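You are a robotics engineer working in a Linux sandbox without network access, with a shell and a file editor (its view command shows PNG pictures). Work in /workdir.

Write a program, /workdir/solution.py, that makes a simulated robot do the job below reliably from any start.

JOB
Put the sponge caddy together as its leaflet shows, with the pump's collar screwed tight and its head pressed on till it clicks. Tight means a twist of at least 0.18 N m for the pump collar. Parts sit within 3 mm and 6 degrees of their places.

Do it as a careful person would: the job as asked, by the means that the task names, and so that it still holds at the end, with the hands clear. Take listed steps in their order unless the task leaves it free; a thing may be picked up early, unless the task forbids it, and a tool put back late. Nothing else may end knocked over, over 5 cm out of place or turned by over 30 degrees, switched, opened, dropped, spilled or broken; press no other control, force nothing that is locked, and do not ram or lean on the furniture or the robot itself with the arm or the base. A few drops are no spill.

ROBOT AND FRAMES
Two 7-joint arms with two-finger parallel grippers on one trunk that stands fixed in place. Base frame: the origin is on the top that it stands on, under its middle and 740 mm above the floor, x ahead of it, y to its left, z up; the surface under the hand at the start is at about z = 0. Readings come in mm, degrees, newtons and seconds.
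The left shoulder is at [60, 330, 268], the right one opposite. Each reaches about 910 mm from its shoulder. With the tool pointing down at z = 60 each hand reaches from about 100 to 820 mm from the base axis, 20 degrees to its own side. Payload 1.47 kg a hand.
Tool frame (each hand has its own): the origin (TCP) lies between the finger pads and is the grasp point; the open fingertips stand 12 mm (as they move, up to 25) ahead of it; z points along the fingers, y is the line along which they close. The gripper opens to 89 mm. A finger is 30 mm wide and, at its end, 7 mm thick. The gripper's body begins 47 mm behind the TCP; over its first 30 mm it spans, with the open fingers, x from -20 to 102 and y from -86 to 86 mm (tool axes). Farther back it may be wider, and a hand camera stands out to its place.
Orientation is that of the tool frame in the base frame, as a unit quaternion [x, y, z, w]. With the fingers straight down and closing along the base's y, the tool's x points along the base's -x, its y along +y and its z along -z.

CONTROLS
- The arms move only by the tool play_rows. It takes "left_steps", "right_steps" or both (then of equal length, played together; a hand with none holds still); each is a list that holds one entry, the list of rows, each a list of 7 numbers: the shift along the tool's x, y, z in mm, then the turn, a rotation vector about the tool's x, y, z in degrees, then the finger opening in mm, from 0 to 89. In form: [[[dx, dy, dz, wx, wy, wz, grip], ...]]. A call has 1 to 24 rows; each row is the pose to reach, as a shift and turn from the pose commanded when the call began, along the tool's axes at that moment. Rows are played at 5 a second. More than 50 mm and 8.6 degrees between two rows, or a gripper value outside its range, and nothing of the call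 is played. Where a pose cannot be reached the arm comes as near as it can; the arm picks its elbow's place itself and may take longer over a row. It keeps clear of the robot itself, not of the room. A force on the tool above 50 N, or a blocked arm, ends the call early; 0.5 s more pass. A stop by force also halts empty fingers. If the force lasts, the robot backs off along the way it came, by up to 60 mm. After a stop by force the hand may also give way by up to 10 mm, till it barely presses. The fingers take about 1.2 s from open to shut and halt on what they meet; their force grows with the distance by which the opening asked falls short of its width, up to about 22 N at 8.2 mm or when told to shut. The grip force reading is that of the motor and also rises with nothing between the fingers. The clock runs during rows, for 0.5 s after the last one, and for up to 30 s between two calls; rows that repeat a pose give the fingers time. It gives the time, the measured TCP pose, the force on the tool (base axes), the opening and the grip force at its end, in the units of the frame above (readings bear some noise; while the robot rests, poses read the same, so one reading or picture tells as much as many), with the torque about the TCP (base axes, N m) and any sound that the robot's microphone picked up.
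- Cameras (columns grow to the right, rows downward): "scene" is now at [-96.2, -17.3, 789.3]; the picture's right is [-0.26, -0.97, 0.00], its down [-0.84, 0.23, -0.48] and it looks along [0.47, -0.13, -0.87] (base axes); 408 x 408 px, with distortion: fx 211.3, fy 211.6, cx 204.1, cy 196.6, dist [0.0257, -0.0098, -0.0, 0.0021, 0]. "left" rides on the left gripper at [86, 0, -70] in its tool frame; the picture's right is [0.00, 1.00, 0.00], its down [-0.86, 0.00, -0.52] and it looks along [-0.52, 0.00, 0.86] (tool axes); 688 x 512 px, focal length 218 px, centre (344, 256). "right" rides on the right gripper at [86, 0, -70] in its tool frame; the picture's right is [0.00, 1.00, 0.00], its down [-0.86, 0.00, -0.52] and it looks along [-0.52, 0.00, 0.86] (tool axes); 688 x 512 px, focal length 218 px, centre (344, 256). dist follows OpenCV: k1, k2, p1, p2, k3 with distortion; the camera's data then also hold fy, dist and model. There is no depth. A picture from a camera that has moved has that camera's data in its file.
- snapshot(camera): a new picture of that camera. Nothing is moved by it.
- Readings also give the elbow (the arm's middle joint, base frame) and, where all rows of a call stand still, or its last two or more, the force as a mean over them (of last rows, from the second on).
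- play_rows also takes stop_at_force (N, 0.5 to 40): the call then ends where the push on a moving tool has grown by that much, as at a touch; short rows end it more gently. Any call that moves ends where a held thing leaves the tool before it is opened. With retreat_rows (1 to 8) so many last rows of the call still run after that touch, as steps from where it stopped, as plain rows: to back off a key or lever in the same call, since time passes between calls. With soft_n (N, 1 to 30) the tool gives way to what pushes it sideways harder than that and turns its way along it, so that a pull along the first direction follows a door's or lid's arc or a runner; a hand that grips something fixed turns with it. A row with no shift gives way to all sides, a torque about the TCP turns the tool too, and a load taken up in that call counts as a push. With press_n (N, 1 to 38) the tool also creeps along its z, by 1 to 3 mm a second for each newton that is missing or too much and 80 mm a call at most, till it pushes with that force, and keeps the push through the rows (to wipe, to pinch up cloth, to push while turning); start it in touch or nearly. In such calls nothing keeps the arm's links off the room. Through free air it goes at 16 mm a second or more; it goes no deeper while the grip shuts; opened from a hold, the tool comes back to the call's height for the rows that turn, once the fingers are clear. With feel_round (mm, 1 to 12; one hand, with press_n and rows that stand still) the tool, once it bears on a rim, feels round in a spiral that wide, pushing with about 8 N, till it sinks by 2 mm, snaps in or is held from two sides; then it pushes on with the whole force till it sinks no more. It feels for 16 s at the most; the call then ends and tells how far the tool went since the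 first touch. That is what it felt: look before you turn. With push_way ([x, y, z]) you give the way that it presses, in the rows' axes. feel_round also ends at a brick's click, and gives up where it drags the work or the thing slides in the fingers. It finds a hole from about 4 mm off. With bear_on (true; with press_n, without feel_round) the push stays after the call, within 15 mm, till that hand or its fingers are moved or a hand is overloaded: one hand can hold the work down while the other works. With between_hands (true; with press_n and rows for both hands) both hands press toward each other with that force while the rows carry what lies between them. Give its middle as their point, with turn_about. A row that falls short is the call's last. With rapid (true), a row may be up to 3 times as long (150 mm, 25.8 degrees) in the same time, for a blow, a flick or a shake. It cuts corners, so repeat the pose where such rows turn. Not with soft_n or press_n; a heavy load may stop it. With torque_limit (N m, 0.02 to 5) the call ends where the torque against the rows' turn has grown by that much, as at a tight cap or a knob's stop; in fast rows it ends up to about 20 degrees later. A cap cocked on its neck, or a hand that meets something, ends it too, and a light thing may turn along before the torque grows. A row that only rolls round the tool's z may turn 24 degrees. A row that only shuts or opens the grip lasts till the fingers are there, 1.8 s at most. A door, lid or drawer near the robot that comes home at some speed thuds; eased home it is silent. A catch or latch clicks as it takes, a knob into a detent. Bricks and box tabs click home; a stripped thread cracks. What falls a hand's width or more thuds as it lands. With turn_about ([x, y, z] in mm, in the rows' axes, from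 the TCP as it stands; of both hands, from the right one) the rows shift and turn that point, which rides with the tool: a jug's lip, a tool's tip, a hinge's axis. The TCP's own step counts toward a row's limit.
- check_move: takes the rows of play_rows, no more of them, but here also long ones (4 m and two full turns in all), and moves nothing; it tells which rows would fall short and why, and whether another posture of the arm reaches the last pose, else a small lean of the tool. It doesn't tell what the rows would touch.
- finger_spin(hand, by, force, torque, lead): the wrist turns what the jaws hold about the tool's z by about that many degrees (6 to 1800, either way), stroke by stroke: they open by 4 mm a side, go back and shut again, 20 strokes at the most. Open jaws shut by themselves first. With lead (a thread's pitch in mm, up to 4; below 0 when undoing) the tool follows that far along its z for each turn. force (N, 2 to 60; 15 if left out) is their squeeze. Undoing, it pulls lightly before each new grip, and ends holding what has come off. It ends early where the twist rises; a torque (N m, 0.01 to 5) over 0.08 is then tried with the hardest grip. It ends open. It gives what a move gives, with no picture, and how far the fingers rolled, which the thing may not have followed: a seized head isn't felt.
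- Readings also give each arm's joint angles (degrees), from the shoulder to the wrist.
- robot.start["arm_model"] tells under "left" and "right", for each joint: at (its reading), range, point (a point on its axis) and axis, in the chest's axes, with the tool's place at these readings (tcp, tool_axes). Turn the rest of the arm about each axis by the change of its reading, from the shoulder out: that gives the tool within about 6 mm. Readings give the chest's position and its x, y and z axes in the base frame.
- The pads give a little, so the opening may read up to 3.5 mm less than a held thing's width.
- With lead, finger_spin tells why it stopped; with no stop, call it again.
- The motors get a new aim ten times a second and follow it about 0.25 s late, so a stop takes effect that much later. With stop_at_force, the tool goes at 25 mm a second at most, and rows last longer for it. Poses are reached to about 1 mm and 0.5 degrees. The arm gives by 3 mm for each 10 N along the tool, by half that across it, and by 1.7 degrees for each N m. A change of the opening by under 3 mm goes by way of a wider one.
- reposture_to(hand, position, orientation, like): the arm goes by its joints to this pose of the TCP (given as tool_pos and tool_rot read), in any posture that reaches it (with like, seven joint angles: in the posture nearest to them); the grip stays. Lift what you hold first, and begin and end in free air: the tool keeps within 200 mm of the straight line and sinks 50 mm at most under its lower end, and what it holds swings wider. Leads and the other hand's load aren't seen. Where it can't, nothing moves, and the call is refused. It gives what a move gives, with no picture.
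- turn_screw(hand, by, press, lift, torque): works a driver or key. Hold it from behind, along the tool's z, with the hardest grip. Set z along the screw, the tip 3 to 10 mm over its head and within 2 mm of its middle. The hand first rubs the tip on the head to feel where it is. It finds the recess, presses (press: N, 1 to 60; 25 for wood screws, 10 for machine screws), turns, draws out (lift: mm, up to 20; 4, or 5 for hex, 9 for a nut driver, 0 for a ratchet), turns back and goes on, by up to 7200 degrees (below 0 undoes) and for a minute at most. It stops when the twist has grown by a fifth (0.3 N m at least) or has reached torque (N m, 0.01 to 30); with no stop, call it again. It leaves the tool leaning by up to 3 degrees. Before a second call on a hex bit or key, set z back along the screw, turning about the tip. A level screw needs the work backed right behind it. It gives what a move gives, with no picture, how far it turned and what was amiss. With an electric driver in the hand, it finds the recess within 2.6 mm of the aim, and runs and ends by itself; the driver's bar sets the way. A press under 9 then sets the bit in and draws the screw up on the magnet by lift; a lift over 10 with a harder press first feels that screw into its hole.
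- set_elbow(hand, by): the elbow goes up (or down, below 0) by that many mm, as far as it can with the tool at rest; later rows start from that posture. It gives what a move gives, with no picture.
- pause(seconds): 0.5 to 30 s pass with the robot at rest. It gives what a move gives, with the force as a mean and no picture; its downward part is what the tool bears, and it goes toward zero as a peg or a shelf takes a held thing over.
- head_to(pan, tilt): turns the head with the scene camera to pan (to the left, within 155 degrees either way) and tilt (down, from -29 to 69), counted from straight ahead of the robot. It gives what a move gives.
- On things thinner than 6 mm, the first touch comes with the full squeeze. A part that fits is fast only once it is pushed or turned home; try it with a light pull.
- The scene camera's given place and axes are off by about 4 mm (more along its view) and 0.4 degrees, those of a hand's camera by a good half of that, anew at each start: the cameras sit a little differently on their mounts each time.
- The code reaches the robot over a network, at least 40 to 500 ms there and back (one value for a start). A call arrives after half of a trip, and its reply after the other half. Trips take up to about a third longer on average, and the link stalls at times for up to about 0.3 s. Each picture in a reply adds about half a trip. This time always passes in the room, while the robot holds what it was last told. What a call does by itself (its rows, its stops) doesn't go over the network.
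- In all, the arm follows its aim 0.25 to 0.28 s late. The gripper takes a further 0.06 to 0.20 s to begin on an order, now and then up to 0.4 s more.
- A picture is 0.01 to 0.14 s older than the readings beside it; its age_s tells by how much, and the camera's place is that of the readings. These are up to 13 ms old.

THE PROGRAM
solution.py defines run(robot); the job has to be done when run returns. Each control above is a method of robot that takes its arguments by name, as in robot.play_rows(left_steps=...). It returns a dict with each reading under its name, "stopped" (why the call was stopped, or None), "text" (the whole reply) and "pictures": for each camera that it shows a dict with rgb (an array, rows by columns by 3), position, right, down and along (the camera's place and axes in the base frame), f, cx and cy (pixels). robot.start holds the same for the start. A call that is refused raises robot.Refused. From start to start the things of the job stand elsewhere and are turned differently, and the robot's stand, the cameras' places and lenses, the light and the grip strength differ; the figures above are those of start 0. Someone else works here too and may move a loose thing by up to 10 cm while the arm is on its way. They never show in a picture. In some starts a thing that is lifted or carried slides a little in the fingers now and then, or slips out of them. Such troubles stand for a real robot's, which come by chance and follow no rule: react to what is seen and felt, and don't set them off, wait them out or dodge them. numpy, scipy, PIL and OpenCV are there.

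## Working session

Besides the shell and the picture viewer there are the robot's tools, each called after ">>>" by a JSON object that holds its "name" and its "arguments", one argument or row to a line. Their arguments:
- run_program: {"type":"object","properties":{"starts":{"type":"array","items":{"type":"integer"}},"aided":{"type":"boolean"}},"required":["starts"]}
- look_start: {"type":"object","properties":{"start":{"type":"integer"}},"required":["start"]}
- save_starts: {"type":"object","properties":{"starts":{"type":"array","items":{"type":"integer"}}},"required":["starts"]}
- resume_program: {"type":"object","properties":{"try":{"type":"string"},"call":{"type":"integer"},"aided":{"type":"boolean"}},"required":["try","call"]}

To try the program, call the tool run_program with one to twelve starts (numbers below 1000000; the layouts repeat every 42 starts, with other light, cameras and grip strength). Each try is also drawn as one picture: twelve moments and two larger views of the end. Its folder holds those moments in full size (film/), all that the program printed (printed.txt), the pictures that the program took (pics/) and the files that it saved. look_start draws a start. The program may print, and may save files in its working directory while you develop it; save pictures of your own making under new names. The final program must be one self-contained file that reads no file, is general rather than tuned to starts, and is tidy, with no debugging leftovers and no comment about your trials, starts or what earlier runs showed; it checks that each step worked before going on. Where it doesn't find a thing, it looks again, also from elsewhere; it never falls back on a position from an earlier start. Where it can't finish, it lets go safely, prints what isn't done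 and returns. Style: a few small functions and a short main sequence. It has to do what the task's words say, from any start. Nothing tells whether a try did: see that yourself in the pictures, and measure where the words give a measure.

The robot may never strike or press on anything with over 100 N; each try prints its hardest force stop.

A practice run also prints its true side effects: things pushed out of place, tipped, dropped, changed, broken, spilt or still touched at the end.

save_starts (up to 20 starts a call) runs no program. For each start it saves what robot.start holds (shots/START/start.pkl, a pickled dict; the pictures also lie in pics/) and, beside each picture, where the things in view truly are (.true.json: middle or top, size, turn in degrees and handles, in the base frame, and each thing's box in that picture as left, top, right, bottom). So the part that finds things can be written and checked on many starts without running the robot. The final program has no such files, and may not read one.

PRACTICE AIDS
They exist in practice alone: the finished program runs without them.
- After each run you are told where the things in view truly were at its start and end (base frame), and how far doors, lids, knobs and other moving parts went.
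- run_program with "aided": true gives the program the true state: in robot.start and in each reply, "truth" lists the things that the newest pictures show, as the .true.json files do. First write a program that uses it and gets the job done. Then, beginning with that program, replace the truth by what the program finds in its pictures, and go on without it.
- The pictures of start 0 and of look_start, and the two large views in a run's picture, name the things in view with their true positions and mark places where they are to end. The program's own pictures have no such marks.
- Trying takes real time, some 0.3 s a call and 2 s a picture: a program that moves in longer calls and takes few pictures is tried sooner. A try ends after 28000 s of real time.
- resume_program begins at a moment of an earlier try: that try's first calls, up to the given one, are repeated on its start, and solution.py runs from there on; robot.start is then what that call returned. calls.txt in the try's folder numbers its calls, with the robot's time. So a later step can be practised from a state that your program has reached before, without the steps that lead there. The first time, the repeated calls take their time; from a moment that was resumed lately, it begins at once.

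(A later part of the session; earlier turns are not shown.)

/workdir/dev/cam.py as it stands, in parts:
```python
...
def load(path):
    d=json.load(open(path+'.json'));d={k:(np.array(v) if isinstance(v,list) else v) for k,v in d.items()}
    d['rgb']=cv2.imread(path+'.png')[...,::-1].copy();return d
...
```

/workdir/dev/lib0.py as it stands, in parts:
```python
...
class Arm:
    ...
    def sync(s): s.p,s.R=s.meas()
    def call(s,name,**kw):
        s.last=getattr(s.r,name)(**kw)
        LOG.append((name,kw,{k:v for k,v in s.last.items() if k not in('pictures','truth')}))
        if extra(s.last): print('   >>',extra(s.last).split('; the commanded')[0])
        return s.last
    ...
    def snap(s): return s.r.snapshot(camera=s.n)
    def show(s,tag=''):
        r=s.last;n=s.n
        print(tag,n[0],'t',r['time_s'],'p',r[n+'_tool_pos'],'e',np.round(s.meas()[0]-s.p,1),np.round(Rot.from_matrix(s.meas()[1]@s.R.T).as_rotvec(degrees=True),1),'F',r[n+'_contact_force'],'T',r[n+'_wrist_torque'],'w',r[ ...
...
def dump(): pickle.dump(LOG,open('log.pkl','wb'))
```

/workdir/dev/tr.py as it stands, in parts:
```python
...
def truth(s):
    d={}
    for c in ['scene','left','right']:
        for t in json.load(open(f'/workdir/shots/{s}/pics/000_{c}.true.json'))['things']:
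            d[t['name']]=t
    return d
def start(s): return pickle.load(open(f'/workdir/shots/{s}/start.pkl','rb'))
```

```bash
cd /workdir; cat dev/s1_shapes.py dev/s2_vision.py
```

```text
# ---------------------------------------------------------------- shapes

@dataclass
class Box:
    x: tuple
    y: tuple
    z: tuple
    paint: str = ""

    def corners(self):
        return lattice(self.x, self.y, self.z)

    def holds(self, points):
        low, high = np.transpose([self.x, self.y, self.z])
        return np.all((points > low) & (points < high), -1)

    def creases(self, step):
        limits = [self.x, self.y, self.z]
        for axis in range(3):
            along = divide(*limits[axis], step)
            for corner in lattice(*[(0,) if k == axis else limits[k] for k in range(3)]):
                way = np.eye(3)[axis]
                yield corner + along[:, None] * way, np.tile(way, (len(along), 1))


@dataclass
class Turned:
    """A turned body: an outline of (radius, height) pairs round the z axis of its frame."""
    outline: list
    paint: str = ""
    frame: np.ndarray = None

    def __post_init__(self):
        self.outline = np.array(self.outline, float)
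        self.frame = np.eye(4) if self.frame is None else self.frame

    def corners(self):
        radius, heights = self.outline[:, 0].max(), self.outline[:, 1]
        return apply(self.frame, lattice((-radius, radius), (-radius, radius), (heights.min(), heights.max())))

    def holds(self, points):
        local = apply(inv(self.frame), points)
        radius, height = np.hypot(local[..., 0], local[..., 1]), local[..., 2]
        inside = np.zeros(radius.shape, bool)
        for (r0, z0), (r1, z1) in zip(self.outline, np.roll(self.outline, -1, 0)):
            if z0 != z1:
                inside ^= ((z0 > height) != (z1 > height)) & (radius < r0 + (height - z0) * (r1 - r0) / (z1 - z0))
        return inside

    def creases(self, step):
        ways = unit(np.roll(self.outline, -1, 0) - self.outline)
        for (radius, height), bend in zip(self.outline, np.sum(ways * np.roll(ways, 1, 0), 1)):
            if radius > 0 and bend < 0.8:
                a = divide(0, 2 * np.pi, min(step / radius, 0.4))
                ring = np.column_stack([radius * np.cos(a), radius * np.sin(a), np.full(len(a), height)])
                yield apply(self.frame, ring), unit(np.cross(UP, ring)) @ self.frame[:3, :3].T

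    def contours(self, eye, step):
        """Where the sight lines from the eye graze the outside."""
        eye = apply(inv(self.frame), eye)[0]
        for start, end in zip(self.outline, self.outline[1:]):
            way = unit(end - start)
            if way[1] > 0.1:
                radius, height = (start + divide(0, norm(end - start), step)[:, None] * way).T
                cos = (start[0] + way[0] / way[1] * (eye[2] - start[1])) / max(np.hypot(*eye[:2]), 1e-6)
                for side in (-1, 1) if abs(cos) < 0.97 else ():
                    a = np.arctan2(eye[1], eye[0]) + side * np.arccos(cos)
                    out = np.array([np.cos(a), np.sin(a), 0])
                    yield (apply(self.frame, radius[:, None] * out + height[:, None] * UP),
                           np.tile(self.frame[:3, :3] @ (way[0] * out + way[1] * UP), (len(radius), 1)))


def divide(low, high, step):
    count = max(1, int(round((high - low) / step)))
    return low + (np.arange(count) + 0.5) * (high - low) / count


def joined(pieces):
    pieces = list(pieces) or [(np.zeros((0, 3)), np.zeros((0, 3)))]
    return np.vstack([piece[0] for piece in pieces]), np.vstack([piece[1] for piece in pieces])


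def rod(start, end, radius, paint):
    way = np.subtract(end, start, dtype=float)
    turn = Rotation.align_vectors([way], [UP])[0].as_matrix()
    return Turned([(0, 0), (radius, 0), (radius, norm(way)), (0, norm(way))], paint, pose(start, rot=turn))


def tube(x, y, inner, outer, z, paint):
    return Turned([(inner, z[0]), (outer, z[0]), (outer, z[1]), (inner, z[1])], paint, pose((x, y, 0)))


class Shape:
    """A rigid thing made of solids. It looks the same after a turn by period about z (0: after any)."""

    def __init__(self, solids, period=360, step=3.0):
        self.solids, self.period, self.step = solids, period, step
        corners = np.vstack([solid.corners() for solid in solids])
        self.low, self.high = corners.min(0), corners.max(0)
        self.middle = (self.low + self.high) / 2

    def holds(self, points):
        return np.any([solid.holds(points) for solid in self.solids], 0)

    @cached_property
    def cells(self):
        """Which solid fills each cubic millimetre (0: none), with an empty border."""
        cells = np.zeros(np.ceil(self.high - self.low).astype(int) + 2, np.uint8)
        for number, solid in enumerate(self.solids, 1):
            corners = solid.corners() - self.low + 1
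            block = tuple(slice(int(a), int(np.ceil(b))) for a, b in zip(corners.min(0), corners.max(0)))
            middles = np.moveaxis(np.mgrid[block], 0, -1) + self.low - 0.499
            cells[block][solid.holds(middles)] = number
        return cells

    @cached_property
    def core(self):
        return ndimage.minimum_filter(self.cells > 0, 3)

    @cached_property
    def creases(self):
        """Points on the sharp edges and the edges' directions there."""
        points, ways = joined(crease for solid in self.solids for crease in solid.creases(self.step))
        first = np.where(np.abs(ways[:, 2:]) > 0.9, (1.0, 0, 0), unit(np.cross(ways, UP)))
        second = np.cross(ways, first)
        around = np.radians(np.arange(15, 360, 30))
        filled = sum(self.holds(points + 0.3 * (np.cos(a) * first + np.sin(a) * second)) * 1 for a in around)
        sharp = (filled > 0) & (filled < 12) & (filled != 6)
        return points[sharp], ways[sharp]

    def edges(self, eye):
        """The edge points that can be seen from the eye (in the shape's frame), and their directions."""
        contours = joined(line for solid in self.solids if isinstance(solid, Turned)
                          for line in solid.contours(eye, self.step))
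        points, ways = joined([self.creases, contours])
        seen = ~self.hides(points, eye)
        return points[seen], ways[seen]

    def hides(self, points, eye, step=1.0):
        """Whether the shape lies between each point and the eye."""
        ways = unit(eye - points) + 1e-9
        cuts = np.sort([(self.low - points) / ways, (self.high - points) / ways], 0)
        near, far = np.maximum(cuts[0].max(1), 0.5), np.minimum(cuts[1].min(1), norm(eye - points))
        hidden = near < far
        if hidden.any():
            along = np.linspace(near[hidden], far[hidden], int((far - near).max() / step) + 2).T
            samples = points[hidden, None] + along[..., None] * ways[hidden, None]
            index = tuple(np.moveaxis((samples - self.low + 1).astype(int), -1, 0))
            deep = self.core[index].any(1)
            unsure = (self.cells[index] > 0) & ~deep[:, None]
            unsure[unsure] = self.holds(samples[unsure])
            hidden[hidden] = deep | unsure.any(1)
        return hidden


BASE = Shape([
    Box((-114, 114), (-50.5, 50.5), (0, 5), "cream"),
    *[Box(x, (-50.5, 50.5), (5, 54), "cream") for x in ((-49, -43.2), (43.2, 49))],
    *[Box(x, (-50.5, 36), (5, 21.5), "cream") for x in ((-43.2, -39.4), (39.4, 43.2))],
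    *[Box(x, y, (low, 54), "cream") for x in ((-43.2, 19.3), (24.7, 43.2))
      for y, low in (((36, 50.5), 5), ((-50.5, -36), 21.5))],
    Box((19.3, 24.7), (41.3, 50.5), (5, 54), "cream"), Box((19.3, 24.7), (-50.5, -41.3), (21.5, 54), "cream"),
    Box((19.3, 24.7), (36, 41.3), (5, 25), "cream"), Box((19.3, 24.7), (-41.3, -36), (21.5, 25), "cream"),
    *[tube(x, 0, 27, 31.2, (5, 34.5), "cream") for x in (-81.5, 81.5)],
    *[tube(x, 40.6, 4.7, 8.3, (5, 36), "cream") for x in (-98, 98)]], step=4.0)
PAN = Shape([
    Box((-38.3, 38.3), (-28.7, 56.5), (0, 2.5), "slate"), Box((-35.5, 35.5), (53.8, 56.5), (2.5, 13.5), "slate"),
    *[Box(x, (-28.7, 56.5), (2.5, 13.5), "slate") for x in ((-38.3, -35.5), (35.5, 38.3))],
    Box((-44, 44), (-32.6, -28.7), (0, 21), "slate"), Box((-7, 7), (-56.5, -32.6), (0, 19.5), "slate")])
GRID = Shape([Box((-42, 42), (-35, 35), (0, 3), "steel"), Box((-5, 5), (-11, 11), (3, 32.5), "slate")], 180)
DIVIDER = Shape([Box((-2, 2), (-40, 40), (0, 50), "teal")], 180)
FLASK = Shape([Turned([(0, 0), (26, 0), (26, 86), (22, 92), (13.5, 97), (13.5, 112), (10, 112), (10, 90), (0, 90)],
                      "amber")], 0)
PUMP = Shape([Turned([(0, 0), (2.5, 0), (2.5, 59), (4, 59), (8, 63), (8, 90), (13, 90), (13, 92), (8, 92), (8, 110),
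                      (3.5, 110), (3.5, 132), (0, 132)], "white")], 0, 2.0)
COLLAR = Shape([Turned([(14, 0), (17, 0), (17, 19), (8.5, 19), (8.5, 16), (14, 16)], "black")], 0, 2.0)
HEAD = Shape([Turned([(3.5, 0), (11, 0), (11, 14), (13.2, 14), (13.2, 20.3), (0, 21), (0, 12), (3.5, 12)], "black"),
              rod((12, 0, 17), (40.5, 0, 17), 3.5, "black")], step=2.0)
POT = Shape([Turned([(0, 0), (26, 0), (26, 48), (23, 48), (23, 3), (0, 3)], "teal")], 0)
BRUSH = Shape([Turned([(0, 25), (20.5, 25), (20.5, 37), (11, 45), (10, 50), (12, 56), (15.5, 61), (15.5, 73),
                       (13, 77.5), (7, 79.6), (0, 80)], "wood"),
               Turned([(0, 0), (19.5, 0), (19.5, 25), (0, 25)], "bristle")], 0)
RAIL = Shape([*[rod((x, 0, 0), (x, 0, 120), 4, "steel") for x in (-98, 98)],
              *[rod((x * 98, 0, 120), (x * 83, 0, 135), 4, "steel") for x in (-1, 1)],
              rod((-83, 0, 135), (83, 0, 135), 4, "steel"), rod((-30, 0, 135), (30, 0, 135), 7, "teal")], 180, 4.0)
RAIL_BLOCK = Shape([Box((-120, 120), (-30, 30), (0, 34), "wood")], 180, 6.0)
DIVIDER_BLOCK = Shape([Box((-24, 24), (-30, 30), (0, 22), "wood")], 180)
PUMP_STAND = Shape([Turned([(0, 0), (30, 0), (30, 8), (19.5, 10), (19.5, 100), (9, 100), (9, 8), (0, 8)], "wood")], 0)


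def fingertip(opening):
    """How far the fingertips stand ahead of the grasp point."""
    return np.sqrt(55 ** 2 - (opening / 2 - 8.5) ** 2) - 29.7


def gripper(opening):
    """The hand as boxes in the tool frame."""
    half, tip = opening / 2, fingertip(opening)
    fingers = [((-15, 15), (half, half + 7), (tip - 39, tip)), ((-10, 10), (half + 7, half + 13), (tip - 40, tip - 9)),
               ((-16, 16), (half + 2, half + 24), (tip - 58, tip - 39)),
               ((-16, 16), (max(half - 12, 0), half + 42), (-90, tip - 56))]
    return ([Box(x, y, z) for x, y, z in fingers] + [Box(x, (-y[1], -y[0]), z) for x, y, z in fingers]
            + [Box((-22, 22), (-45, 45), (-77, -47)), Box((-40, 40), (-55, 55), (-170, -62))])


# ---------------------------------------------------------------- pictures

class Camera:
    """A hand camera: its nominal place on the tool and the measured error of that place."""

    def __init__(self, picture, tool):
        self.mount = inv(tool) @ stated_pose(picture)
        self.error = np.zeros(6)
        self.certainty = np.diag(1 / np.square([2.5, 2.5, 2.5, 0.3, 0.3, 0.3]))


def stated_pose(picture):
    axes = np.column_stack([picture["right"], picture["down"], picture["along"]])
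    return pose(picture["position"], rot=Rotation.from_matrix(axes).as_matrix())


class View:
    """One picture of a hand camera."""

    def __init__(self, picture, camera, opening):
        self.camera, self.stated = camera, stated_pose(picture)
        self.focal, self.centre = picture["f"], np.array([picture["cx"], picture["cy"]]) - 0.5
        self.tool = self.stated @ inv(camera.mount)
        self.rgb = np.asarray(picture["rgb"], np.uint8)
        self.hand = gripper(opening)

    @property
    def frame(self):
        return self.stated @ pose(self.camera.error[:3], rot=rotation(self.camera.error[3:]))

    @property
    def eye(self):
        return self.frame[:3, 3]

    def project(self, points):
        frame = self.frame
        local = (points - frame[:3, 3]) @ frame[:3, :3]
        return local[..., :2] * (self.focal / np.maximum(local[..., 2:], 1.0)) + self.centre

    def shows(self, points):
        """Whether points lie in the picture and are not behind the hand's own fingers or body."""
        pixels = self.project(points)
        seen = np.all((pixels > 3) & (pixels < np.array(self.rgb.shape[1::-1]) - 4), -1)
        local, eye = apply(inv(self.tool), points), apply(inv(self.tool), self.eye)[0]
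        for box in self.hand:
            limits = np.transpose([box.x, box.y, box.z]) + [[-0.7], [0.7]]
            cuts = np.sort((limits[:, None] - eye) / (local - eye + 1e-9), 0)
            near, far = cuts[0].max(-1), cuts[1].min(-1)
            seen &= ~((near < far) & (near < 1) & (far > 0))
        return seen

    @cached_property
    def smooth(self):
        return cv2.GaussianBlur(self.rgb.astype(np.float32), (0, 0), 0.6)

    def read(self, image, pixels):
        flat = pixels.reshape(len(pixels), -1, 2).astype(np.float32)
        out = cv2.remap(image, flat, None, cv2.INTER_CUBIC, borderMode=cv2.BORDER_REPLICATE)
        return out.reshape(pixels.shape[:-1] + image.shape[2:])


def seen_edges(shape, frame, view, others=()):
    """A shape's edge points that the view shows (base frame), and the edges' normals in the picture."""
    points, ways = shape.edges(apply(inv(frame), view.eye)[0])
    points, ways = apply(frame, points), ways @ frame[:3, :3].T
    seen = view.shows(points)
    for other, place in others:
        seen[seen] = ~other.hides(apply(inv(place), points[seen]), apply(inv(place), view.eye)[0], 2.0)
    points, ways = points[seen], ways[seen]
    along = view.project(points + ways) - view.project(points)
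    return points, unit(along[:, ::-1] * (1, -1))


def edge_offsets(view, points, normals, reach):
    """How far along its normal (pixels) the best picture edge lies from each point, and how clear it is."""
    steps = span(reach + 1, 0.25)
    line = view.project(points)[:, None] + steps[:, None] * normals[:, None]
    aside = 0.8 * normals[:, None, ::-1] * (1, -1)
    colours = sum(view.read(view.smooth, line + k * aside) for k in (-1, 0, 1)) / 3
    slope = norm(colours[:, 4:] - colours[:, :-4])
    clear = np.tanh(slope / (0.12 * (colours.mean((1, 2))[:, None] + 25)))
    steps = steps[3:-3]
    peak = (slope[:, 1:-1] >= slope[:, :-2]) & (slope[:, 1:-1] > slope[:, 2:])
    merit = peak * clear[:, 1:-1] * np.exp(-0.5 * (steps / (0.7 * reach)) ** 2)
    best, rows = merit.argmax(1), np.arange(len(points))
    before, at, after = (slope[rows, best + k] for k in range(3))
    fraction = np.clip(0.5 * (before - after) / np.minimum(before - 2 * at + after, -1e-6), -0.5, 0.5)
    return steps[best] + 0.25 * fraction, (merit[rows, best] > 0) * clear[rows, best + 1]


def pixel_slopes(view, points, normals, basis):
    """How many pixels each point moves along its normal per step along and about the axes of basis."""
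    local = apply(inv(view.frame), points)
    slope = np.column_stack([normals, -np.sum(normals * local[:, :2], 1) / local[:, 2]]) * view.focal / local[:, 2:]
    slope = slope @ view.frame[:3, :3].T @ basis[:3, :3]
    return np.hstack([slope, np.radians(np.cross(apply(inv(basis), points), slope))])
```

```bash
cd /workdir; cat dev/lib0.py dev/kin0.py dev/p1.py; cat dev/dv.py dev/tr.py dev/cam.py
```

```text
import numpy as np, pickle
from scipy.spatial.transform import Rotation as Rot
LOG=[]
def down(yaw=0., pitch=0.):
    R=Rot.from_euler('z',yaw,degrees=True).as_matrix()@np.diag([1.,-1,-1])
    return R@Rot.from_euler('y',-pitch,degrees=True).as_matrix()
def Rz(a): return Rot.from_euler('z',a,degrees=True).as_matrix()
STD=('time_s','left_','right_','chest','head pan','stops so far')
def extra(r): return ' | '.join(l for l in r['text'].split('\n') if not l.startswith(STD) and 'joints allow' not in l)
class Arm:
    def __init__(s,robot,name):
        s.r=robot;s.n=name;s.last=robot.start;s.sync();s.g=min(89,s.last[name+'_gripper_width'])
        if s.g>87: s.g=89
    def meas(s): return np.array(s.last[s.n+'_tool_pos']),Rot.from_quat(s.last[s.n+'_tool_rot']).as_matrix()
    def sync(s): s.p,s.R=s.meas()
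    def call(s,name,**kw):
        s.last=getattr(s.r,name)(**kw)
        LOG.append((name,kw,{k:v for k,v in s.last.items() if k not in('pictures','truth')}))
        if extra(s.last): print('   >>',extra(s.last).split('; the commanded')[0])
        return s.last
    def rows(s,poses,**kw):
        rows=[[float(x) for x in [*(s.R.T@(p-s.p)),*Rot.from_matrix(s.R.T@R).as_rotvec(degrees=True),g]] for p,R,g in poses]
        s.call('play_rows',**{s.n+'_steps':[rows]},**kw)
        s.p,s.R,s.g=poses[-1]
        if s.last['stopped'] or kw or np.linalg.norm(s.p-s.meas()[0])>8: s.sync()
        return s.last
    def go(s,p=None,R=None,g=None,step=40,ang=8,hold=2,**kw):
        p=s.p if p is None else np.array(p,float);R=s.R if R is None else R;g=s.g if g is None else g
        w=Rot.from_matrix(s.R.T@R).as_rotvec()
        n=int(max(1,np.ceil(np.linalg.norm(p-s.p)/step),np.ceil(np.degrees(np.linalg.norm(w))/ang)))
        poses=[(s.p+(p-s.p)*k/n,s.R@Rot.from_rotvec(w*k/n).as_matrix(),g) for k in range(1,n+1)]+[(p,R,g)]*hold
        while poses:
            r=s.rows(poses[:20],**kw);poses=poses[20:]
            if r['stopped']: break
        return r
    def exact(s,p,R=None,**kw):
        R=s.meas()[1] if R is None else R
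        for k in range(3):
            m,M=s.meas()
            if np.linalg.norm(m-p)<0.25 and np.linalg.norm(Rot.from_matrix(M.T@R).as_rotvec(degrees=True))<0.25: break
            s.go(s.p+p-m,R@M.T@s.R,**kw)
    def snap(s): return s.r.snapshot(camera=s.n)
    def show(s,tag=''):
        r=s.last;n=s.n
        print(tag,n[0],'t',r['time_s'],'p',r[n+'_tool_pos'],'e',np.round(s.meas()[0]-s.p,1),np.round(Rot.from_matrix(s.meas()[1]@s.R.T).as_rotvec(degrees=True),1),'F',r[n+'_contact_force'],'T',r[n+'_wrist_torque'],'w',r[n+'_gripper_width'],r[n+'_gripper_force'])
def truth(r): return {t['name']:t for t in r['truth']}
def dump(): pickle.dump(LOG,open('log.pkl','wb'))
def turn(axis, angle):
    """Rotation matrices about one unit axis, for an array of angles in radians."""
    k = np.cross(np.eye(3), axis)
    a = np.asarray(angle, float)[..., None, None]
    return np.eye(3) + np.sin(a) * k + (1 - np.cos(a)) * (k @ k)
class Chain:
    def __init__(s, start, hand):
        m = start['arm_model'][hand]; c=np.array(start['chest position'])
        s.P=np.array(m['point'])+c; s.A=np.array(m['axis']); s.A/=np.linalg.norm(s.A,axis=1)[:,None]
        s.at=np.array(m['at']); s.tcp=np.array(m['tcp'])+c; s.Rt=Rot.from_matrix(np.array(m['tool_axes']).T).as_matrix(); s.sg=np.sign(s.A[0,2])
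    def fk(s,q):
        R=np.eye(3);t=np.zeros(3);P=[];A=[]
        for p,a,d in zip(s.P,s.A,np.radians(q-s.at)):
            P.append(R@p+t);A.append(R@a);r=turn(a,d);t=t+R@(p-r@p);R=R@r
        return np.array(P),np.array(A),R@s.tcp+t,R@s.Rt
    def ik(s,p,R):
        d=p-150*R[:,2]-s.P[0];az=np.degrees(np.arctan2(d[1],d[0]))
        yaw=np.degrees(np.arctan2(R[0,1],-R[1,1])) if 0 else np.degrees(np.arctan2(R[0,1],-R[1,1]))
        q=np.array([az*s.sg,0,0,120,0,60,((az-yaw)*s.sg+180)%360-180.])
        for it in range(60):
            P,A,p1,R1=s.fk(q);J=np.vstack([np.cross(A,p1-P).T/500,A.T]);J[:,2]=0
            e=np.r_[(p-p1)/500,Rot.from_matrix(R@R1.T).as_rotvec()]
            dq=np.degrees(np.linalg.pinv(J,1e-3)@e);q+=dq*min(1,15/max(1e-9,abs(dq).max()))
        q[6]=(q[6]+180)%360-180
        return q,np.linalg.norm(e)
def repo(a,p,R):
    p=np.array(p,float);q,e=Chain(a.r.start if 'arm_model' in a.r.start else a.st,a.n).ik(p,R);t=a.last['time_s']
    q0=np.array(a.last[a.n+'_joint angles'])
    a.call('reposture_to',hand=a.n,position=p.tolist(),orientation=Rot.from_matrix(R).as_quat().tolist(),like=q.tolist());a.p,a.R=p,R
    if 0: print('repo',a.n,'dq',np.round(q-q0),'got',np.round(a.last[a.n+'_joint angles']-q,1),round(e,3),'dt',round(a.last['time_s']-t,1))
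def pick(a,xy,z,yaw,g=75,lift=60):
    R=down(yaw);repo(a,(*xy,z+110),R);a.go(g=g,hold=0)
    a.go((*xy,z+25));a.exact(np.array((*xy,z+25.)),R);a.go(a.p-[0,0,25],step=10);a.show('at')
    a.go(g=0,hold=0);a.show('grip');a.off=np.r_[xy,0]-a.meas()[0]*[1,1,0];a.snap()
    a.go(a.p+[0,0,lift],step=25);a.show('lift')
def lower(a,xy,z0,z1,yaw,f=6):
    R=down(yaw);a.go((*xy,max(z0,a.p[2])),R);a.go((*xy,z0));a.exact(np.array((*xy,z0*1.)),R);a.show('above');a.snap()
    a.go(a.p+[0,0,z1-z0],step=4,stop_at_force=f,hold=0);a.show('down')
def run(robot):
    L=Arm(robot,'left');Rr=Arm(robot,'right')
    repo(L,(380,200,330),down(90))
    repo(Rr,(380,-300,350),down(90))
    ring=(399.9,-31.9)
    pick(Rr,(422.3,-277.7),82,90,lift=75)
    lower(Rr,ring,125,82,90)
    Rr.go(g=70,hold=0);Rr.go(Rr.p+[0,0,120]);Rr.snap();Rr.go((380,-330,300))
    pick(L,(441.2,65.9),130,90,g=50,lift=130)
    lower(L,ring,245,140,90)
    L.go(g=40,hold=0);L.go(L.p+[0,0,60]);L.snap()
    pick(L,(286.8,114.8),27,90,g=60,lift=180)
    lower(L,ring,195,120,90)
    L.snap()
    dump()
"""dev: load modules into one namespace + helpers"""
import json,glob,pickle,sys,time,os
for f in sorted(glob.glob('/workdir/dev/s[0-9]_*.py')): exec(compile(open(f).read(),f,'exec'))
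np.set_printoptions(precision=2,suppress=True,linewidth=170)
from cam import load,save,grid as mosaic
import tr
_c={}
def cams(s):
    st=tr.start(s)
    return {h:Camera(st['pictures'][h],pose(st[h+'_tool_pos'],rot=Rotation.from_quat(st[h+'_tool_rot']).as_matrix())) for h in('left','right')}
def getview(run,name,cm,opening=89):
    v=View(load(glob.glob(f'/workdir/runs/{run:03d}_*')[0]+'/pics/'+name),cm[name.split('_')[1]],opening);v.name=name;return v
NAMES={'base':'caddy base','pan':'drip pan','grid':'drain grid','divider':'sponge divider','flask':'soap flask','pump':'pump unit','collar':'pump collar','head':'pump head','pot':'brush pot','brush':'knob brush','rail':'rail bow','rail block':'long drilled block','divider block':'slotted block','pump stand':'turned pump stand'}
def shape_of(n): return globals()[n.upper().replace(' ','_')]
def true_poses(s):
    t=tr.truth(s%42);out={}
    for n,m in NAMES.items():
        if m in t:
            x=t[m];f=pose(x['centre'],x['yaw'])@pose(-shape_of(n).middle);f[2,3]=x['foot_top_z'][0];out[n]=f
    return out
def overlay(v,items,centre,half,n=480,others=(),gain=1.2):
    c=v.project(np.array(centre,float));r=half*v.focal/((np.array(centre)-v.eye)@v.frame[:3,2]);k=n/(2*r)
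    M=np.array([[k,0,n/2-k*c[0]],[0,k,n/2-k*c[1]]])
    im=cv2.warpAffine(v.rgb,M,(n,n),flags=cv2.INTER_CUBIC);im=(255*np.clip(im/255*gain,0,1)**0.7).astype(np.uint8)
    for sh,f in items:
        P,N=seen_edges(sh,f,v,others)
        for p in (v.project(P)-c)*k+n/2: cv2.circle(im,(int(p[0]*8),int(p[1]*8)),8,(255,0,255),-1,cv2.LINE_AA,3)
    return im[::-1,::-1]
def bundle(things,views,reaches=(4,3,2,2,1.5,1.5),sig=(5,5,.01,.01,.01,5),cal=True,skip=()):
    """things: dict name->pose (updated). joint with cameras"""
    names=list(things);cs=list({id(v.camera):v.camera for v in views}.values());n=6*(len(names)+len(cs))
    for reach in reaches:
        H=np.zeros((n,n));g=np.zeros(n);res=[]
        for i,a in enumerate(names):
            for v in views:
                if norm(things[a][:3,3]-v.eye)>330: continue
                P,N=seen_edges(shape_of(a),things[a],v,[(shape_of(b),things[b]) for b in names if b!=a])
                if len(P)<5: continue
                d,w=edge_offsets(v,P,N,reach);w=w**2/(1+(d/(0.3*reach))**2)**2;res.append((d,w))
                J=np.zeros((len(P),n));J[:,6*i:6*i+6]=pixel_slopes(v,P,N,things[a]);j=6*(len(names)+cs.index(v.camera))
                if cal and a not in skip: J[:,j:j+6]=-pixel_slopes(v,P,N,v.frame)
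                H+=J.T@(J*w[:,None]);g+=J.T@(w*d)
        H+=np.diag(1/np.r_[np.tile(sig,len(names)),np.tile([2.5]*3+[.3]*3,len(cs))]**2)
        x=np.linalg.solve(H,g).reshape(-1,6)
        for a,dx in zip(names,x): things[a]=nudged(things[a],dx,things[a])
        for c,dx in zip(cs,x[len(names):]): c.error=c.error+dx
        d,w=np.hstack(res)
    print('rms',np.sqrt((w*d*d).sum()/w.sum()),[c.error for c in cs])
def edge_report(name,pairs,reach=2.0,minw=12):
    """pairs: list of (view,pose,others); per crease offset in part frame"""
    sh=shape_of(name)
    for si,solid in enumerate(sh.solids):
        for pts,ways in solid.creases(1.5):
            keep=np.array([norm(sh.creases[0]-p).min()<sh.step*.6 for p in pts]);pts,ways=pts[keep],ways[keep]
            if len(pts)<3: continue
            if isinstance(solid,Turned):
                loc=apply(inv(solid.frame),pts);a=unit(loc*(1,1,0))@solid.frame[:3,:3].T;b=np.tile(solid.frame[:3,2],(len(pts),1));tag='r%.1f z%.1f'%(np.hypot(*loc[0,:2]),loc[0,2])
            else:
                ax=[k for k in range(3) if abs(ways[0,k])<.5];a,b=[np.tile(np.eye(3)[k],(len(pts),1)) for k in ax];tag=' '.join('xyz'[k]+'%.1f'%pts[0,k] for k in ax)
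            H=np.eye(2)*.5;g=np.zeros(2);W=0
            for v,f,oth in pairs:
                P=apply(f,pts);ok=v.shows(P)&~sh.hides(pts,apply(inv(f),v.eye)[0])
                for o,pl in oth: ok&=~o.hides(apply(inv(pl),P),apply(inv(pl),v.eye)[0],2.)
                if ok.sum()<2: continue
                P=P[ok];al=v.project(P+ways[ok]@f[:3,:3].T)-v.project(P);N=unit(al[:,::-1]*(1,-1))
                d,w=edge_offsets(v,P,N,reach);w=w**2;S=pixel_slopes(v,P,N,f)[:,:3]
                J=np.column_stack([(S*a[ok]).sum(1),(S*b[ok]).sum(1)]);H+=J.T@(J*w[:,None]);g+=J.T@(w*d);W+=w.sum()
            if W>minw: print(f' {name}[{si}] {tag}: {np.linalg.solve(H,g).round(1)} sd{np.sqrt(np.diag(np.linalg.inv(H))).round(1)}',end=';')
    print()
import json,glob,pickle
def truth(s):
    d={}
    for c in ['scene','left','right']:
        for t in json.load(open(f'/workdir/shots/{s}/pics/000_{c}.true.json'))['things']:
            d[t['name']]=t
    return d
def start(s): return pickle.load(open(f'/workdir/shots/{s}/start.pkl','rb'))
import json,cv2,numpy as np
def load(path):
    d=json.load(open(path+'.json'));d={k:(np.array(v) if isinstance(v,list) else v) for k,v in d.items()}
    d['rgb']=cv2.imread(path+'.png')[...,::-1].copy();return d
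def proj(c,P):
    Q=np.asarray(P,float)-c['position'];z=Q@c['along']
    return np.stack([c['cx']+c['f']*(Q@c['right'])/z,c['cy']+c['f']*(Q@c['down'])/z],-1)
def warp(c,o,u,v,w,h):
    X,Y=np.meshgrid(np.arange(w),np.arange(h))
    p=proj(c,o+X[...,None]*u+Y[...,None]*v).astype(np.float32)
    return cv2.remap(c['rgb'],p[...,0],p[...,1],cv2.INTER_CUBIC)
def save(n,im): cv2.imwrite(n,im[...,::-1])
def look(c,P,half,n=400,gain=1.3):
    """virtual upright view of world point P from this camera, +-half mm"""
    P=np.array(P,float);d=P-c['position'];d/=np.linalg.norm(d)
    r=np.cross(d,[0,0,1.]);r/=np.linalg.norm(r);dn=np.cross(d,r);k=2*half/n
    im=warp(c,P-half*r-half*dn,r*k,dn*k,n,n)
    return (255*np.clip(im/255*gain,0,1)**0.75).astype(np.uint8)
def grid(l,w):
    l=list(l)
    while len(l)%w: l.append(np.zeros_like(l[0]))
    return np.vstack([np.hstack(l[i:i+w]) for i in range(0,len(l),w)])
```

View /workdir/dev/leaf.png

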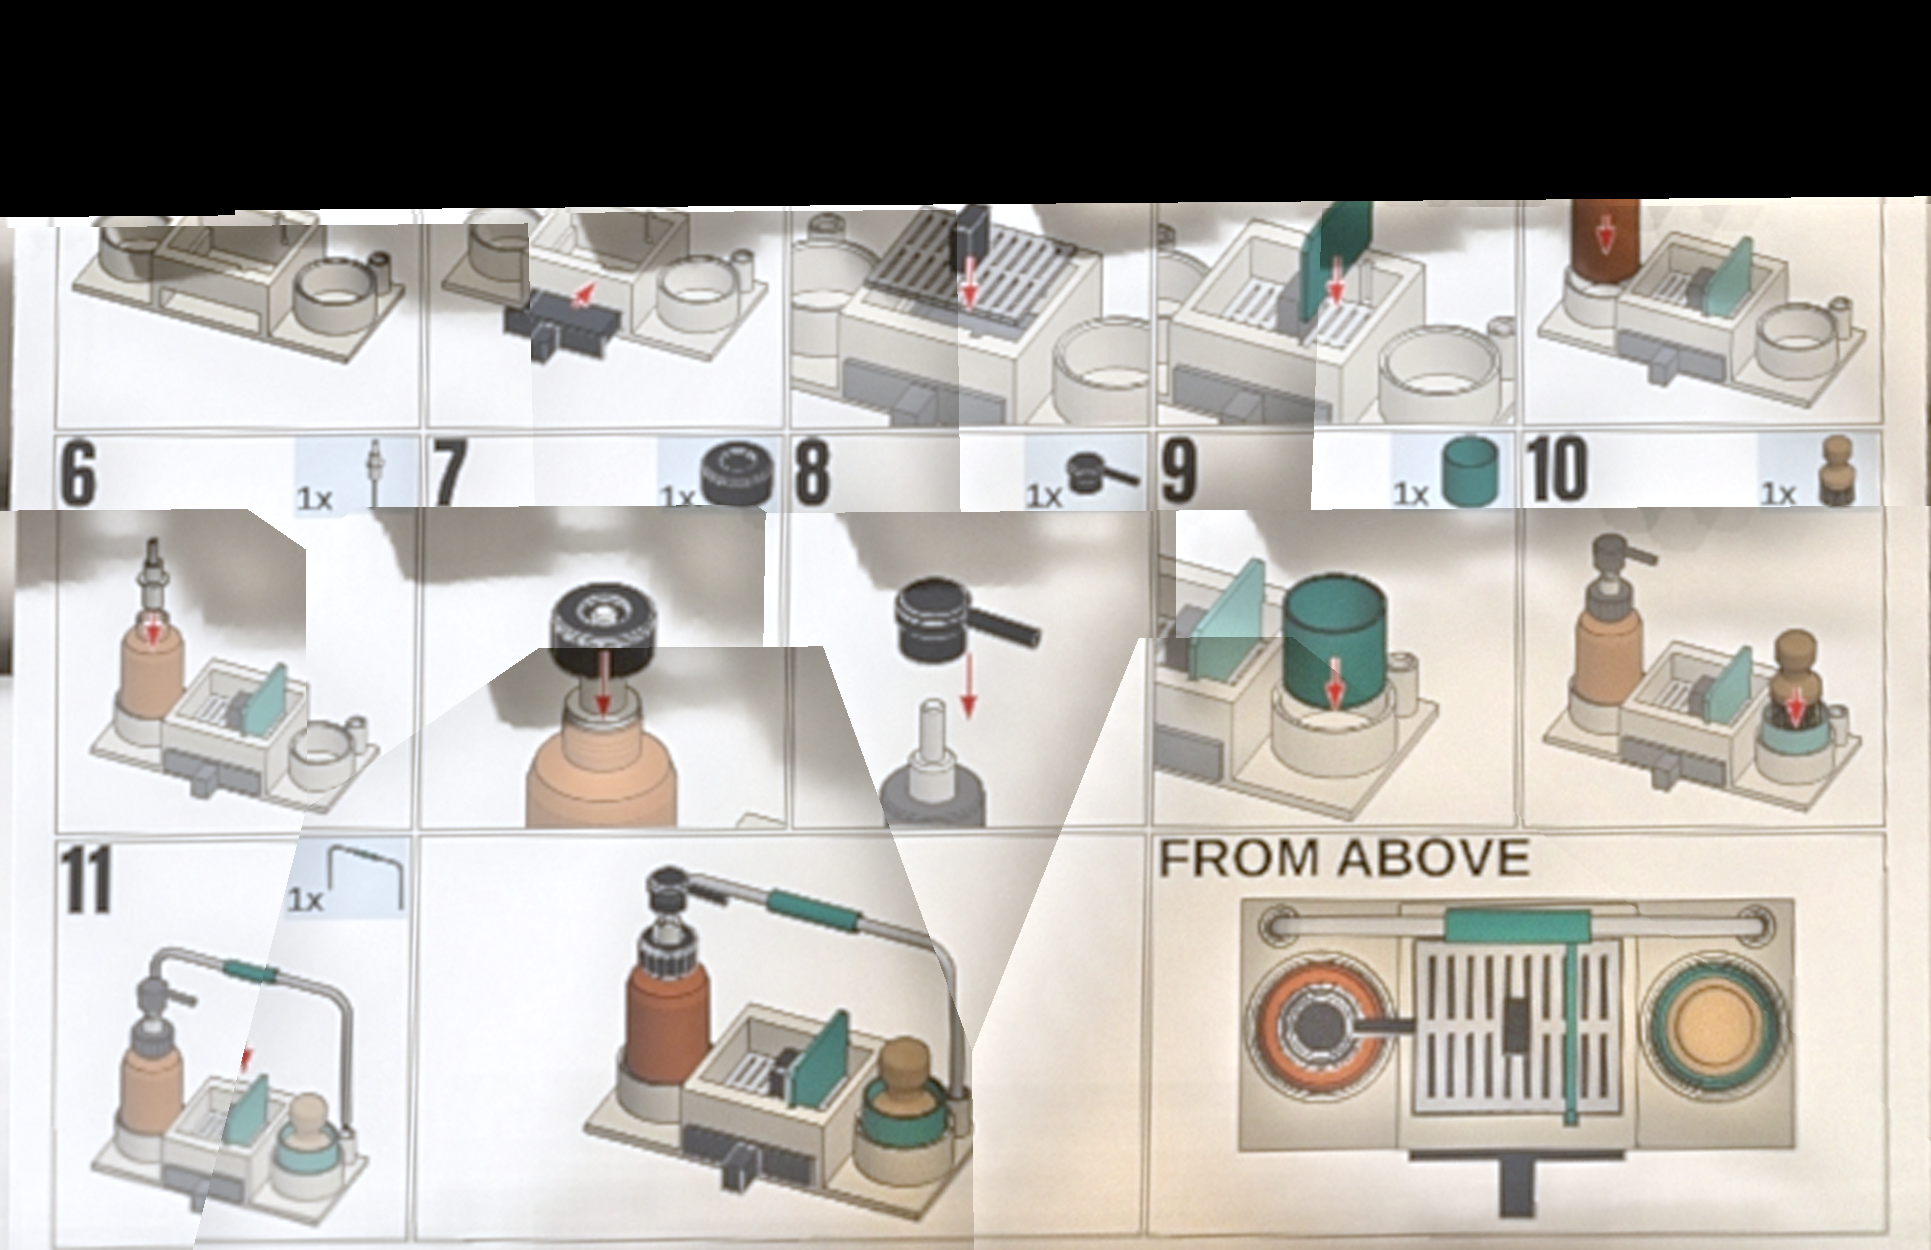

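View /workdir/dev/pl0.png

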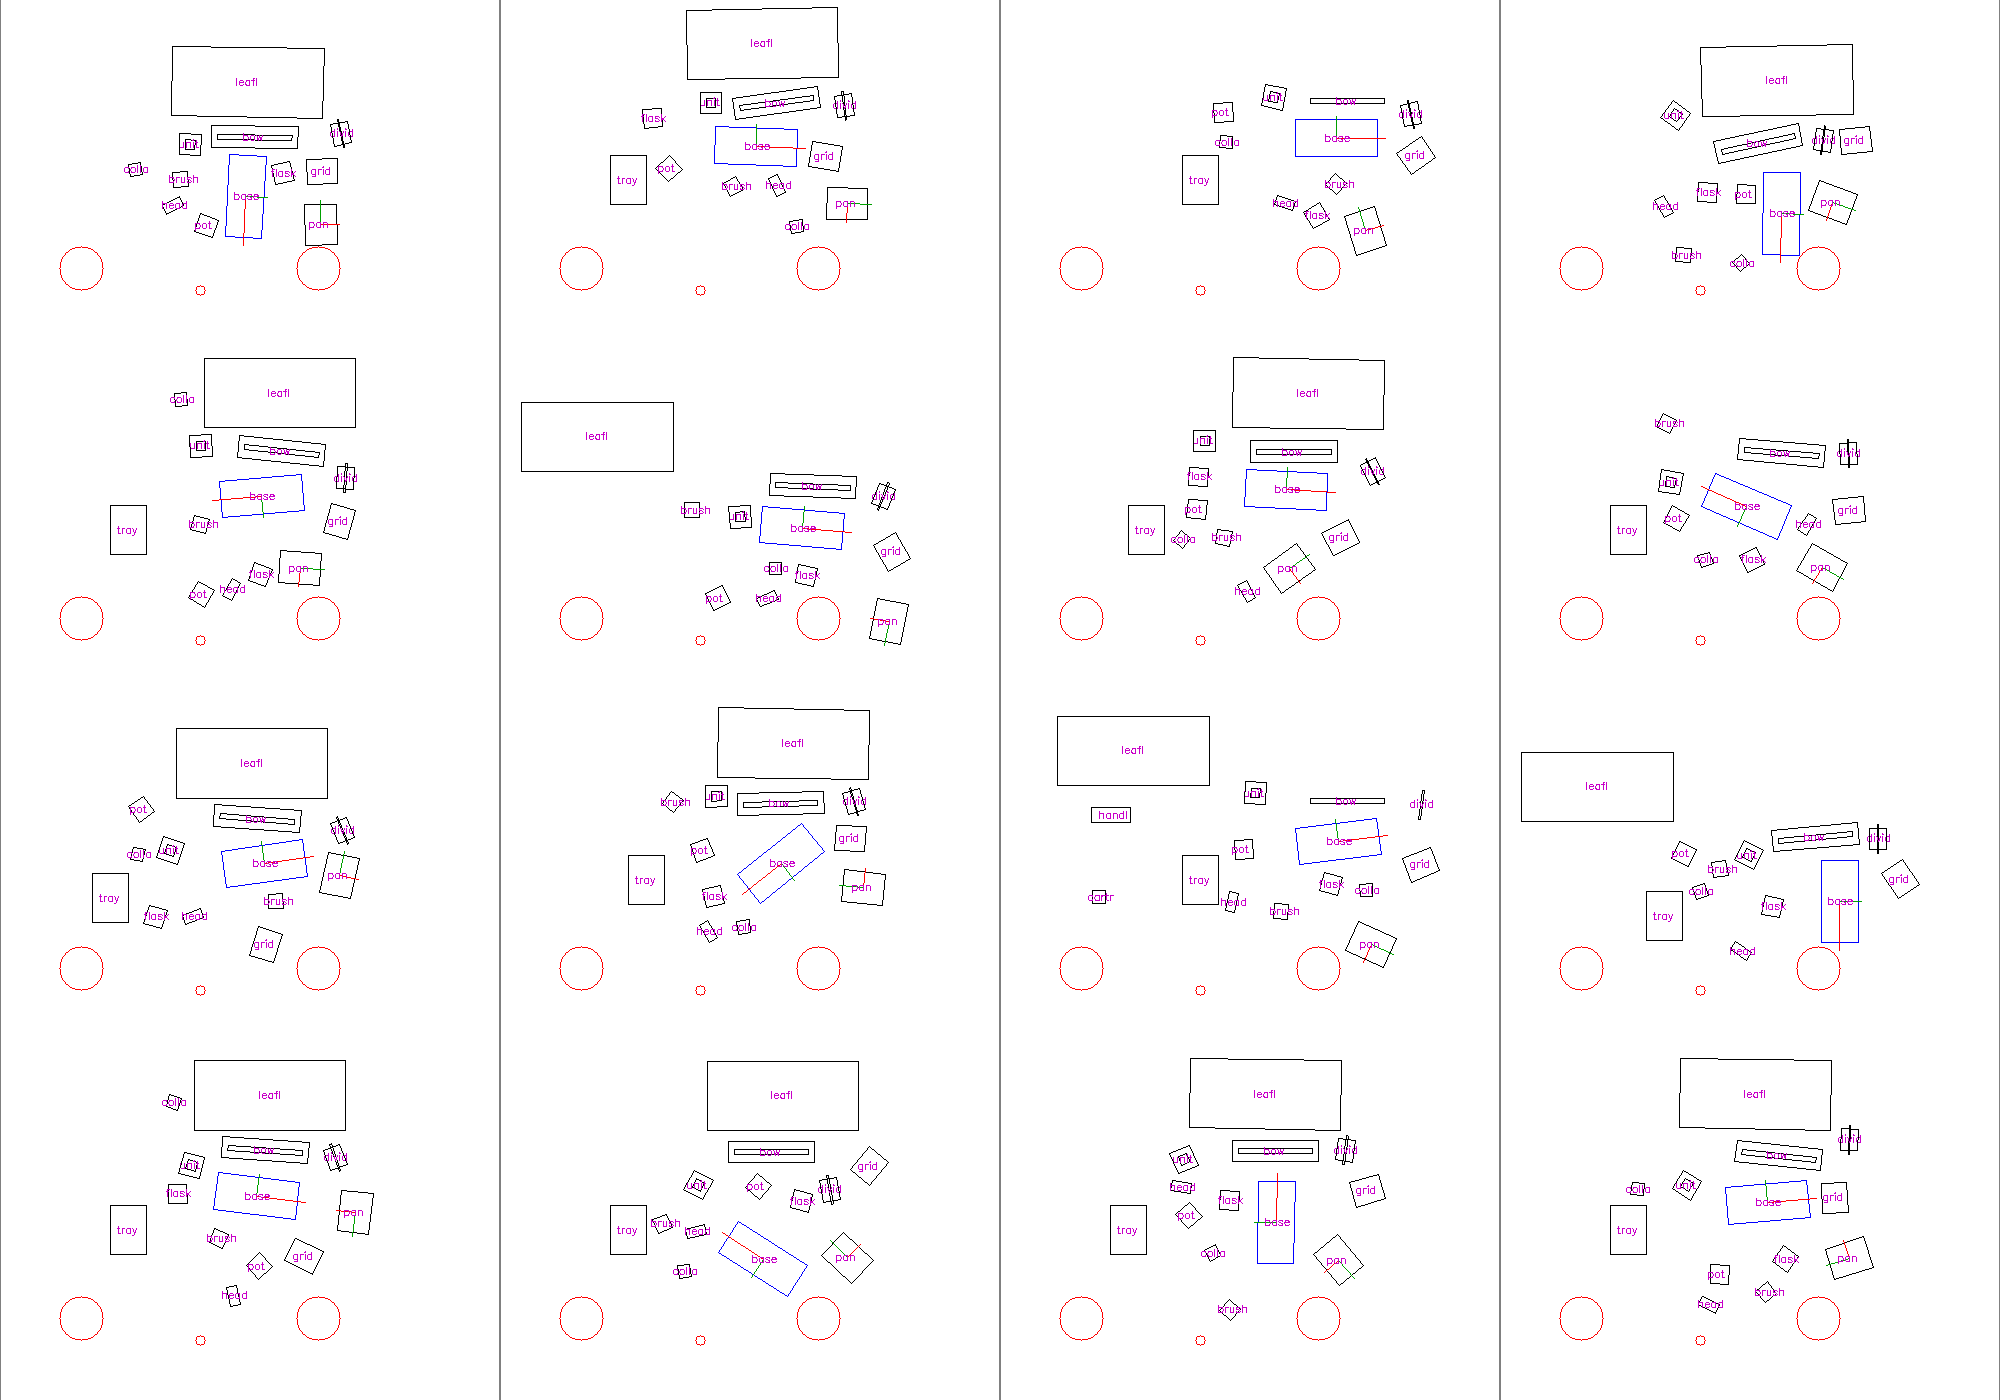

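```bash
cd /workdir; ls runs runs/008*; cat runs/008*/printed.txt; cd dev; python -c "
import tr
t=tr.truth(27)
for k,v in t.items(): print(k,{a:b for a,b in v.items() if a not in('name','box')})
"
```

```text
runs:
004_start0
005_start0
006_start27
007_start27
008_start27

runs/008_start27:
calls.txt
film
film.png
log.pkl
pics
printed.txt
solution.py
at r t 20.8 p [421.6, -277.6, 82.5] e [ 0.1 -0.   0.2] [-0.2  0.1  0.2] F [-0.5, -0.2, -0.2] T [-0.03, 0.0, 0.02] w 75.2 0.1
grip r t 23.0 p [421.4, -278.1, 82.7] e [-0.1 -0.5  0.4] [ 0.1 -0.2  0.2] F [-0.5, 0.0, 0.9] T [-0.01, 0.02, -0.01] w 51.6 27.5
lift r t 24.8 p [421.8, -277.7, 157.9] e [ 0.3 -0.1  0.6] [ 0.1 -0.2  0.2] F [0.3, 0.7, -1.2] T [0.01, -0.02, -0.02] w 51.6 27.3
above r t 32.3 p [399.8, -32.3, 125.2] e [-0.1 -0.1  0.1] [ 0.1  0.1 -0.2] F [0.8, 0.0, -0.5] T [0.03, -0.01, -0.02] w 51.6 27.4
   >> stopped in row 11 (right hand): the force on the tool changed by as much as was asked
down r t 35.3 p [399.7, -32.1, 91.0] e [0. 0. 0.] [0. 0. 0.] F [0.7, -0.4, 0.6] T [0.0, -0.01, 0.03] w 51.6 27.0
at l t 51.1 p [441.5, 66.6, 129.4] e [-0.2 -0.  -0.9] [ 0.2 -0.  -0.2] F [0.8, 0.4, 0.1] T [-0.01, 0.02, 0.0] w 49.9 0.0
grip l t 52.7 p [441.5, 66.5, 129.4] e [-0.2 -0.1 -0.9] [ 0.2 -0.2 -0.2] F [-0.1, 0.6, 0.7] T [-0.03, 0.03, 0.0] w 16.3 27.7
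lift l t 55.2 p [441.8, 66.7, 260.1] e [ 0.1  0.1 -0.2] [ 0.2 -0.2 -0.2] F [-0.1, 0.4, -0.7] T [-0.02, 0.02, -0.01] w 16.3 27.6
above l t 61.8 p [399.8, -32.5, 245.5] e [ 0.4 -0.4  0.2] [ 0.  0. -0.] F [0.0, -0.2, -0.3] T [-0.01, 0.02, 0.02] w 16.3 28.4
   >> stopped in row 7 (left hand): the force on the tool changed by as much as was asked
down l t 68.8 p [399.4, -32.5, 149.4] e [0. 0. 0.] [0. 0. 0.] F [-0.1, 0.2, 0.3] T [-0.02, 0.01, 0.01] w 16.3 27.6
at l t 81.9 p [286.7, 114.2, 27.2] e [-0.4 -0.6  0.4] [ 0.2  0.  -0.3] F [0.1, 0.0, 0.0] T [0.0, 0.0, 0.02] w 59.8 0.1
grip l t 83.3 p [286.7, 114.2, 27.2] e [-0.4 -0.6  0.4] [ 0.2  0.  -0.3] F [0.0, 0.3, -0.3] T [-0.01, 0.02, -0.01] w 34.6 27.8
lift l t 86.2 p [286.4, 114.8, 207.0] e [-0.7 -0.   0.2] [ 0.2  0.  -0.3] F [0.7, -0.3, 0.5] T [0.01, -0.04, 0.02] w 34.6 27.8
above l t 93.2 p [400.2, -32.5, 195.0] e [ 0.5 -0.4  0.1] [-0.  -0.3  0.1] F [0.2, -0.4, -0.1] T [0.01, -0.03, 0.01] w 34.6 27.9
   >> stopped in row 17 (left hand): the force on the tool changed by as much as was asked
down l t 97.5 p [399.8, -31.9, 135.3] e [0. 0. 0.] [0. 0. 0.] F [-0.9, 0.4, 0.3] T [-0.02, 0.01, 0.02] w 34.6 27.9
caddy base {'centre': [401.0, -114.0, 27.0], 'size': [228.0, 102.0, 54.0], 'yaw': -90.0, 'tilt': 0, 'foot_top_z': [0.0, 54.0]}
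drip pan {'centre': [213.0, -324.0, 11.0], 'size': [88.0, 113.0, 21.0], 'yaw': 2.0, 'tilt': 0, 'foot_top_z': [0.0, 21.0]}
drain grid {'centre': [419.0, -415.0, 16.0], 'size': [84.0, 70.0, 32.0], 'yaw': 5.0, 'tilt': 0, 'foot_top_z': [0.0, 32.0]}
sponge divider {'centre': [526.0, -391.0, 30.0], 'size': [4.0, 80.0, 50.0], 'yaw': -93.0, 'tilt': 0, 'foot_top_z': [5.0, 55.0]}
soap flask {'centre': [422.0, -278.0, 56.0], 'size': [52.0, 52.0, 112.0], 'yaw': 170.0, 'tilt': 0, 'foot_top_z': [0.0, 112.0]}
pump unit {'centre': [441.0, 66.0, 76.0], 'size': [26.0, 26.0, 132.0], 'yaw': -89.0, 'tilt': 0, 'foot_top_z': [10.0, 142.0]}
brush pot {'centre': [195.0, -72.0, 24.0], 'size': [52.0, 52.0, 48.0], 'yaw': 51.0, 'tilt': 0, 'foot_top_z': [0.0, 48.0]}
knob brush {'centre': [173.0, 89.0, 40.0], 'size': [41.0, 41.0, 80.0], 'yaw': 13.0, 'tilt': 0, 'foot_top_z': [0.0, 80.0]}
rail bow {'centre': [525.0, -159.0, 75.0], 'size': [207.0, 14.0, 142.0], 'yaw': -91.0, 'tilt': 1, 'foot_top_z': [4.0, 146.0]}
pump collar {'centre': [287.0, 114.0, 10.0], 'size': [34.0, 34.0, 19.0], 'yaw': 179.0, 'tilt': 0, 'foot_top_z': [0.0, 19.0]}
pump head {'centre': [164.0, 6.0, 11.0], 'size': [54.0, 27.0, 21.0], 'yaw': 32.0, 'tilt': 0, 'foot_top_z': [0.0, 21.0]}
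turned pump stand {'centre': [441.0, 66.0, 50.0], 'size': [60.0, 60.0, 100.0], 'yaw': -89.0, 'tilt': 0, 'foot_top_z': [0.0, 100.0]}
leaflet {'centre': [683.0, -154.0, 133.0], 'size': [420.0, 193.0, 265.0], 'yaw': -91.0, 'tilt': 0, 'foot_top_z': [0.0, 265.0]}
long drilled block {'centre': [526.0, -159.0, 17.0], 'size': [240.0, 60.0, 34.0], 'yaw': -91.0, 'tilt': 0, 'foot_top_z': [0.0, 34.0]}
slotted block {'centre': [526.0, -391.0, 11.0], 'size': [48.0, 60.0, 22.0], 'yaw': -93.0, 'tilt': 0, 'foot_top_z': [0.0, 22.0]}
```

```bash
cd /workdir; python - <<'E'
import pickle
st=pickle.load(open('shots/27/start.pkl','rb'))
open('dev/am27.py','w').write("AM27="+repr({'arm_model':st['arm_model'],'chest position':list(st['chest position'])})+"\nArm.st=AM27\n")
E
cat > dev/p1.py <<'E'
def run(robot):
    L=Arm(robot,'left');Rr=Arm(robot,'right');L.g=0
    L.show('start')
    L.call('finger_spin',hand='left',by=180,force=15,torque=0.25,lead=3.0);L.sync();L.show('spin');print(L.last['text'])
    r=L.snap();print([ (t['name'],t['centre'],t['yaw'],t['tilt']) for t in r['truth'] if 'pump' in t['name'] or 'flask' in t['name'] or 'base' in t['name']])
    for k in range(3):
        L.call('finger_spin',hand='left',by=360,force=15,torque=0.25,lead=3.0);L.sync();L.show('spin')
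        r=L.snap();print([ (t['name'],t['centre'],t['yaw'],t['tilt']) for t in r['truth'] if 'pump' in t['name'] or 'flask' in t['name'] or 'base' in t['name']])
    dump()
E
cat dev/lib0.py dev/kin0.py dev/am27.py dev/p1.py > solution.py
```

```text
(no output)
```

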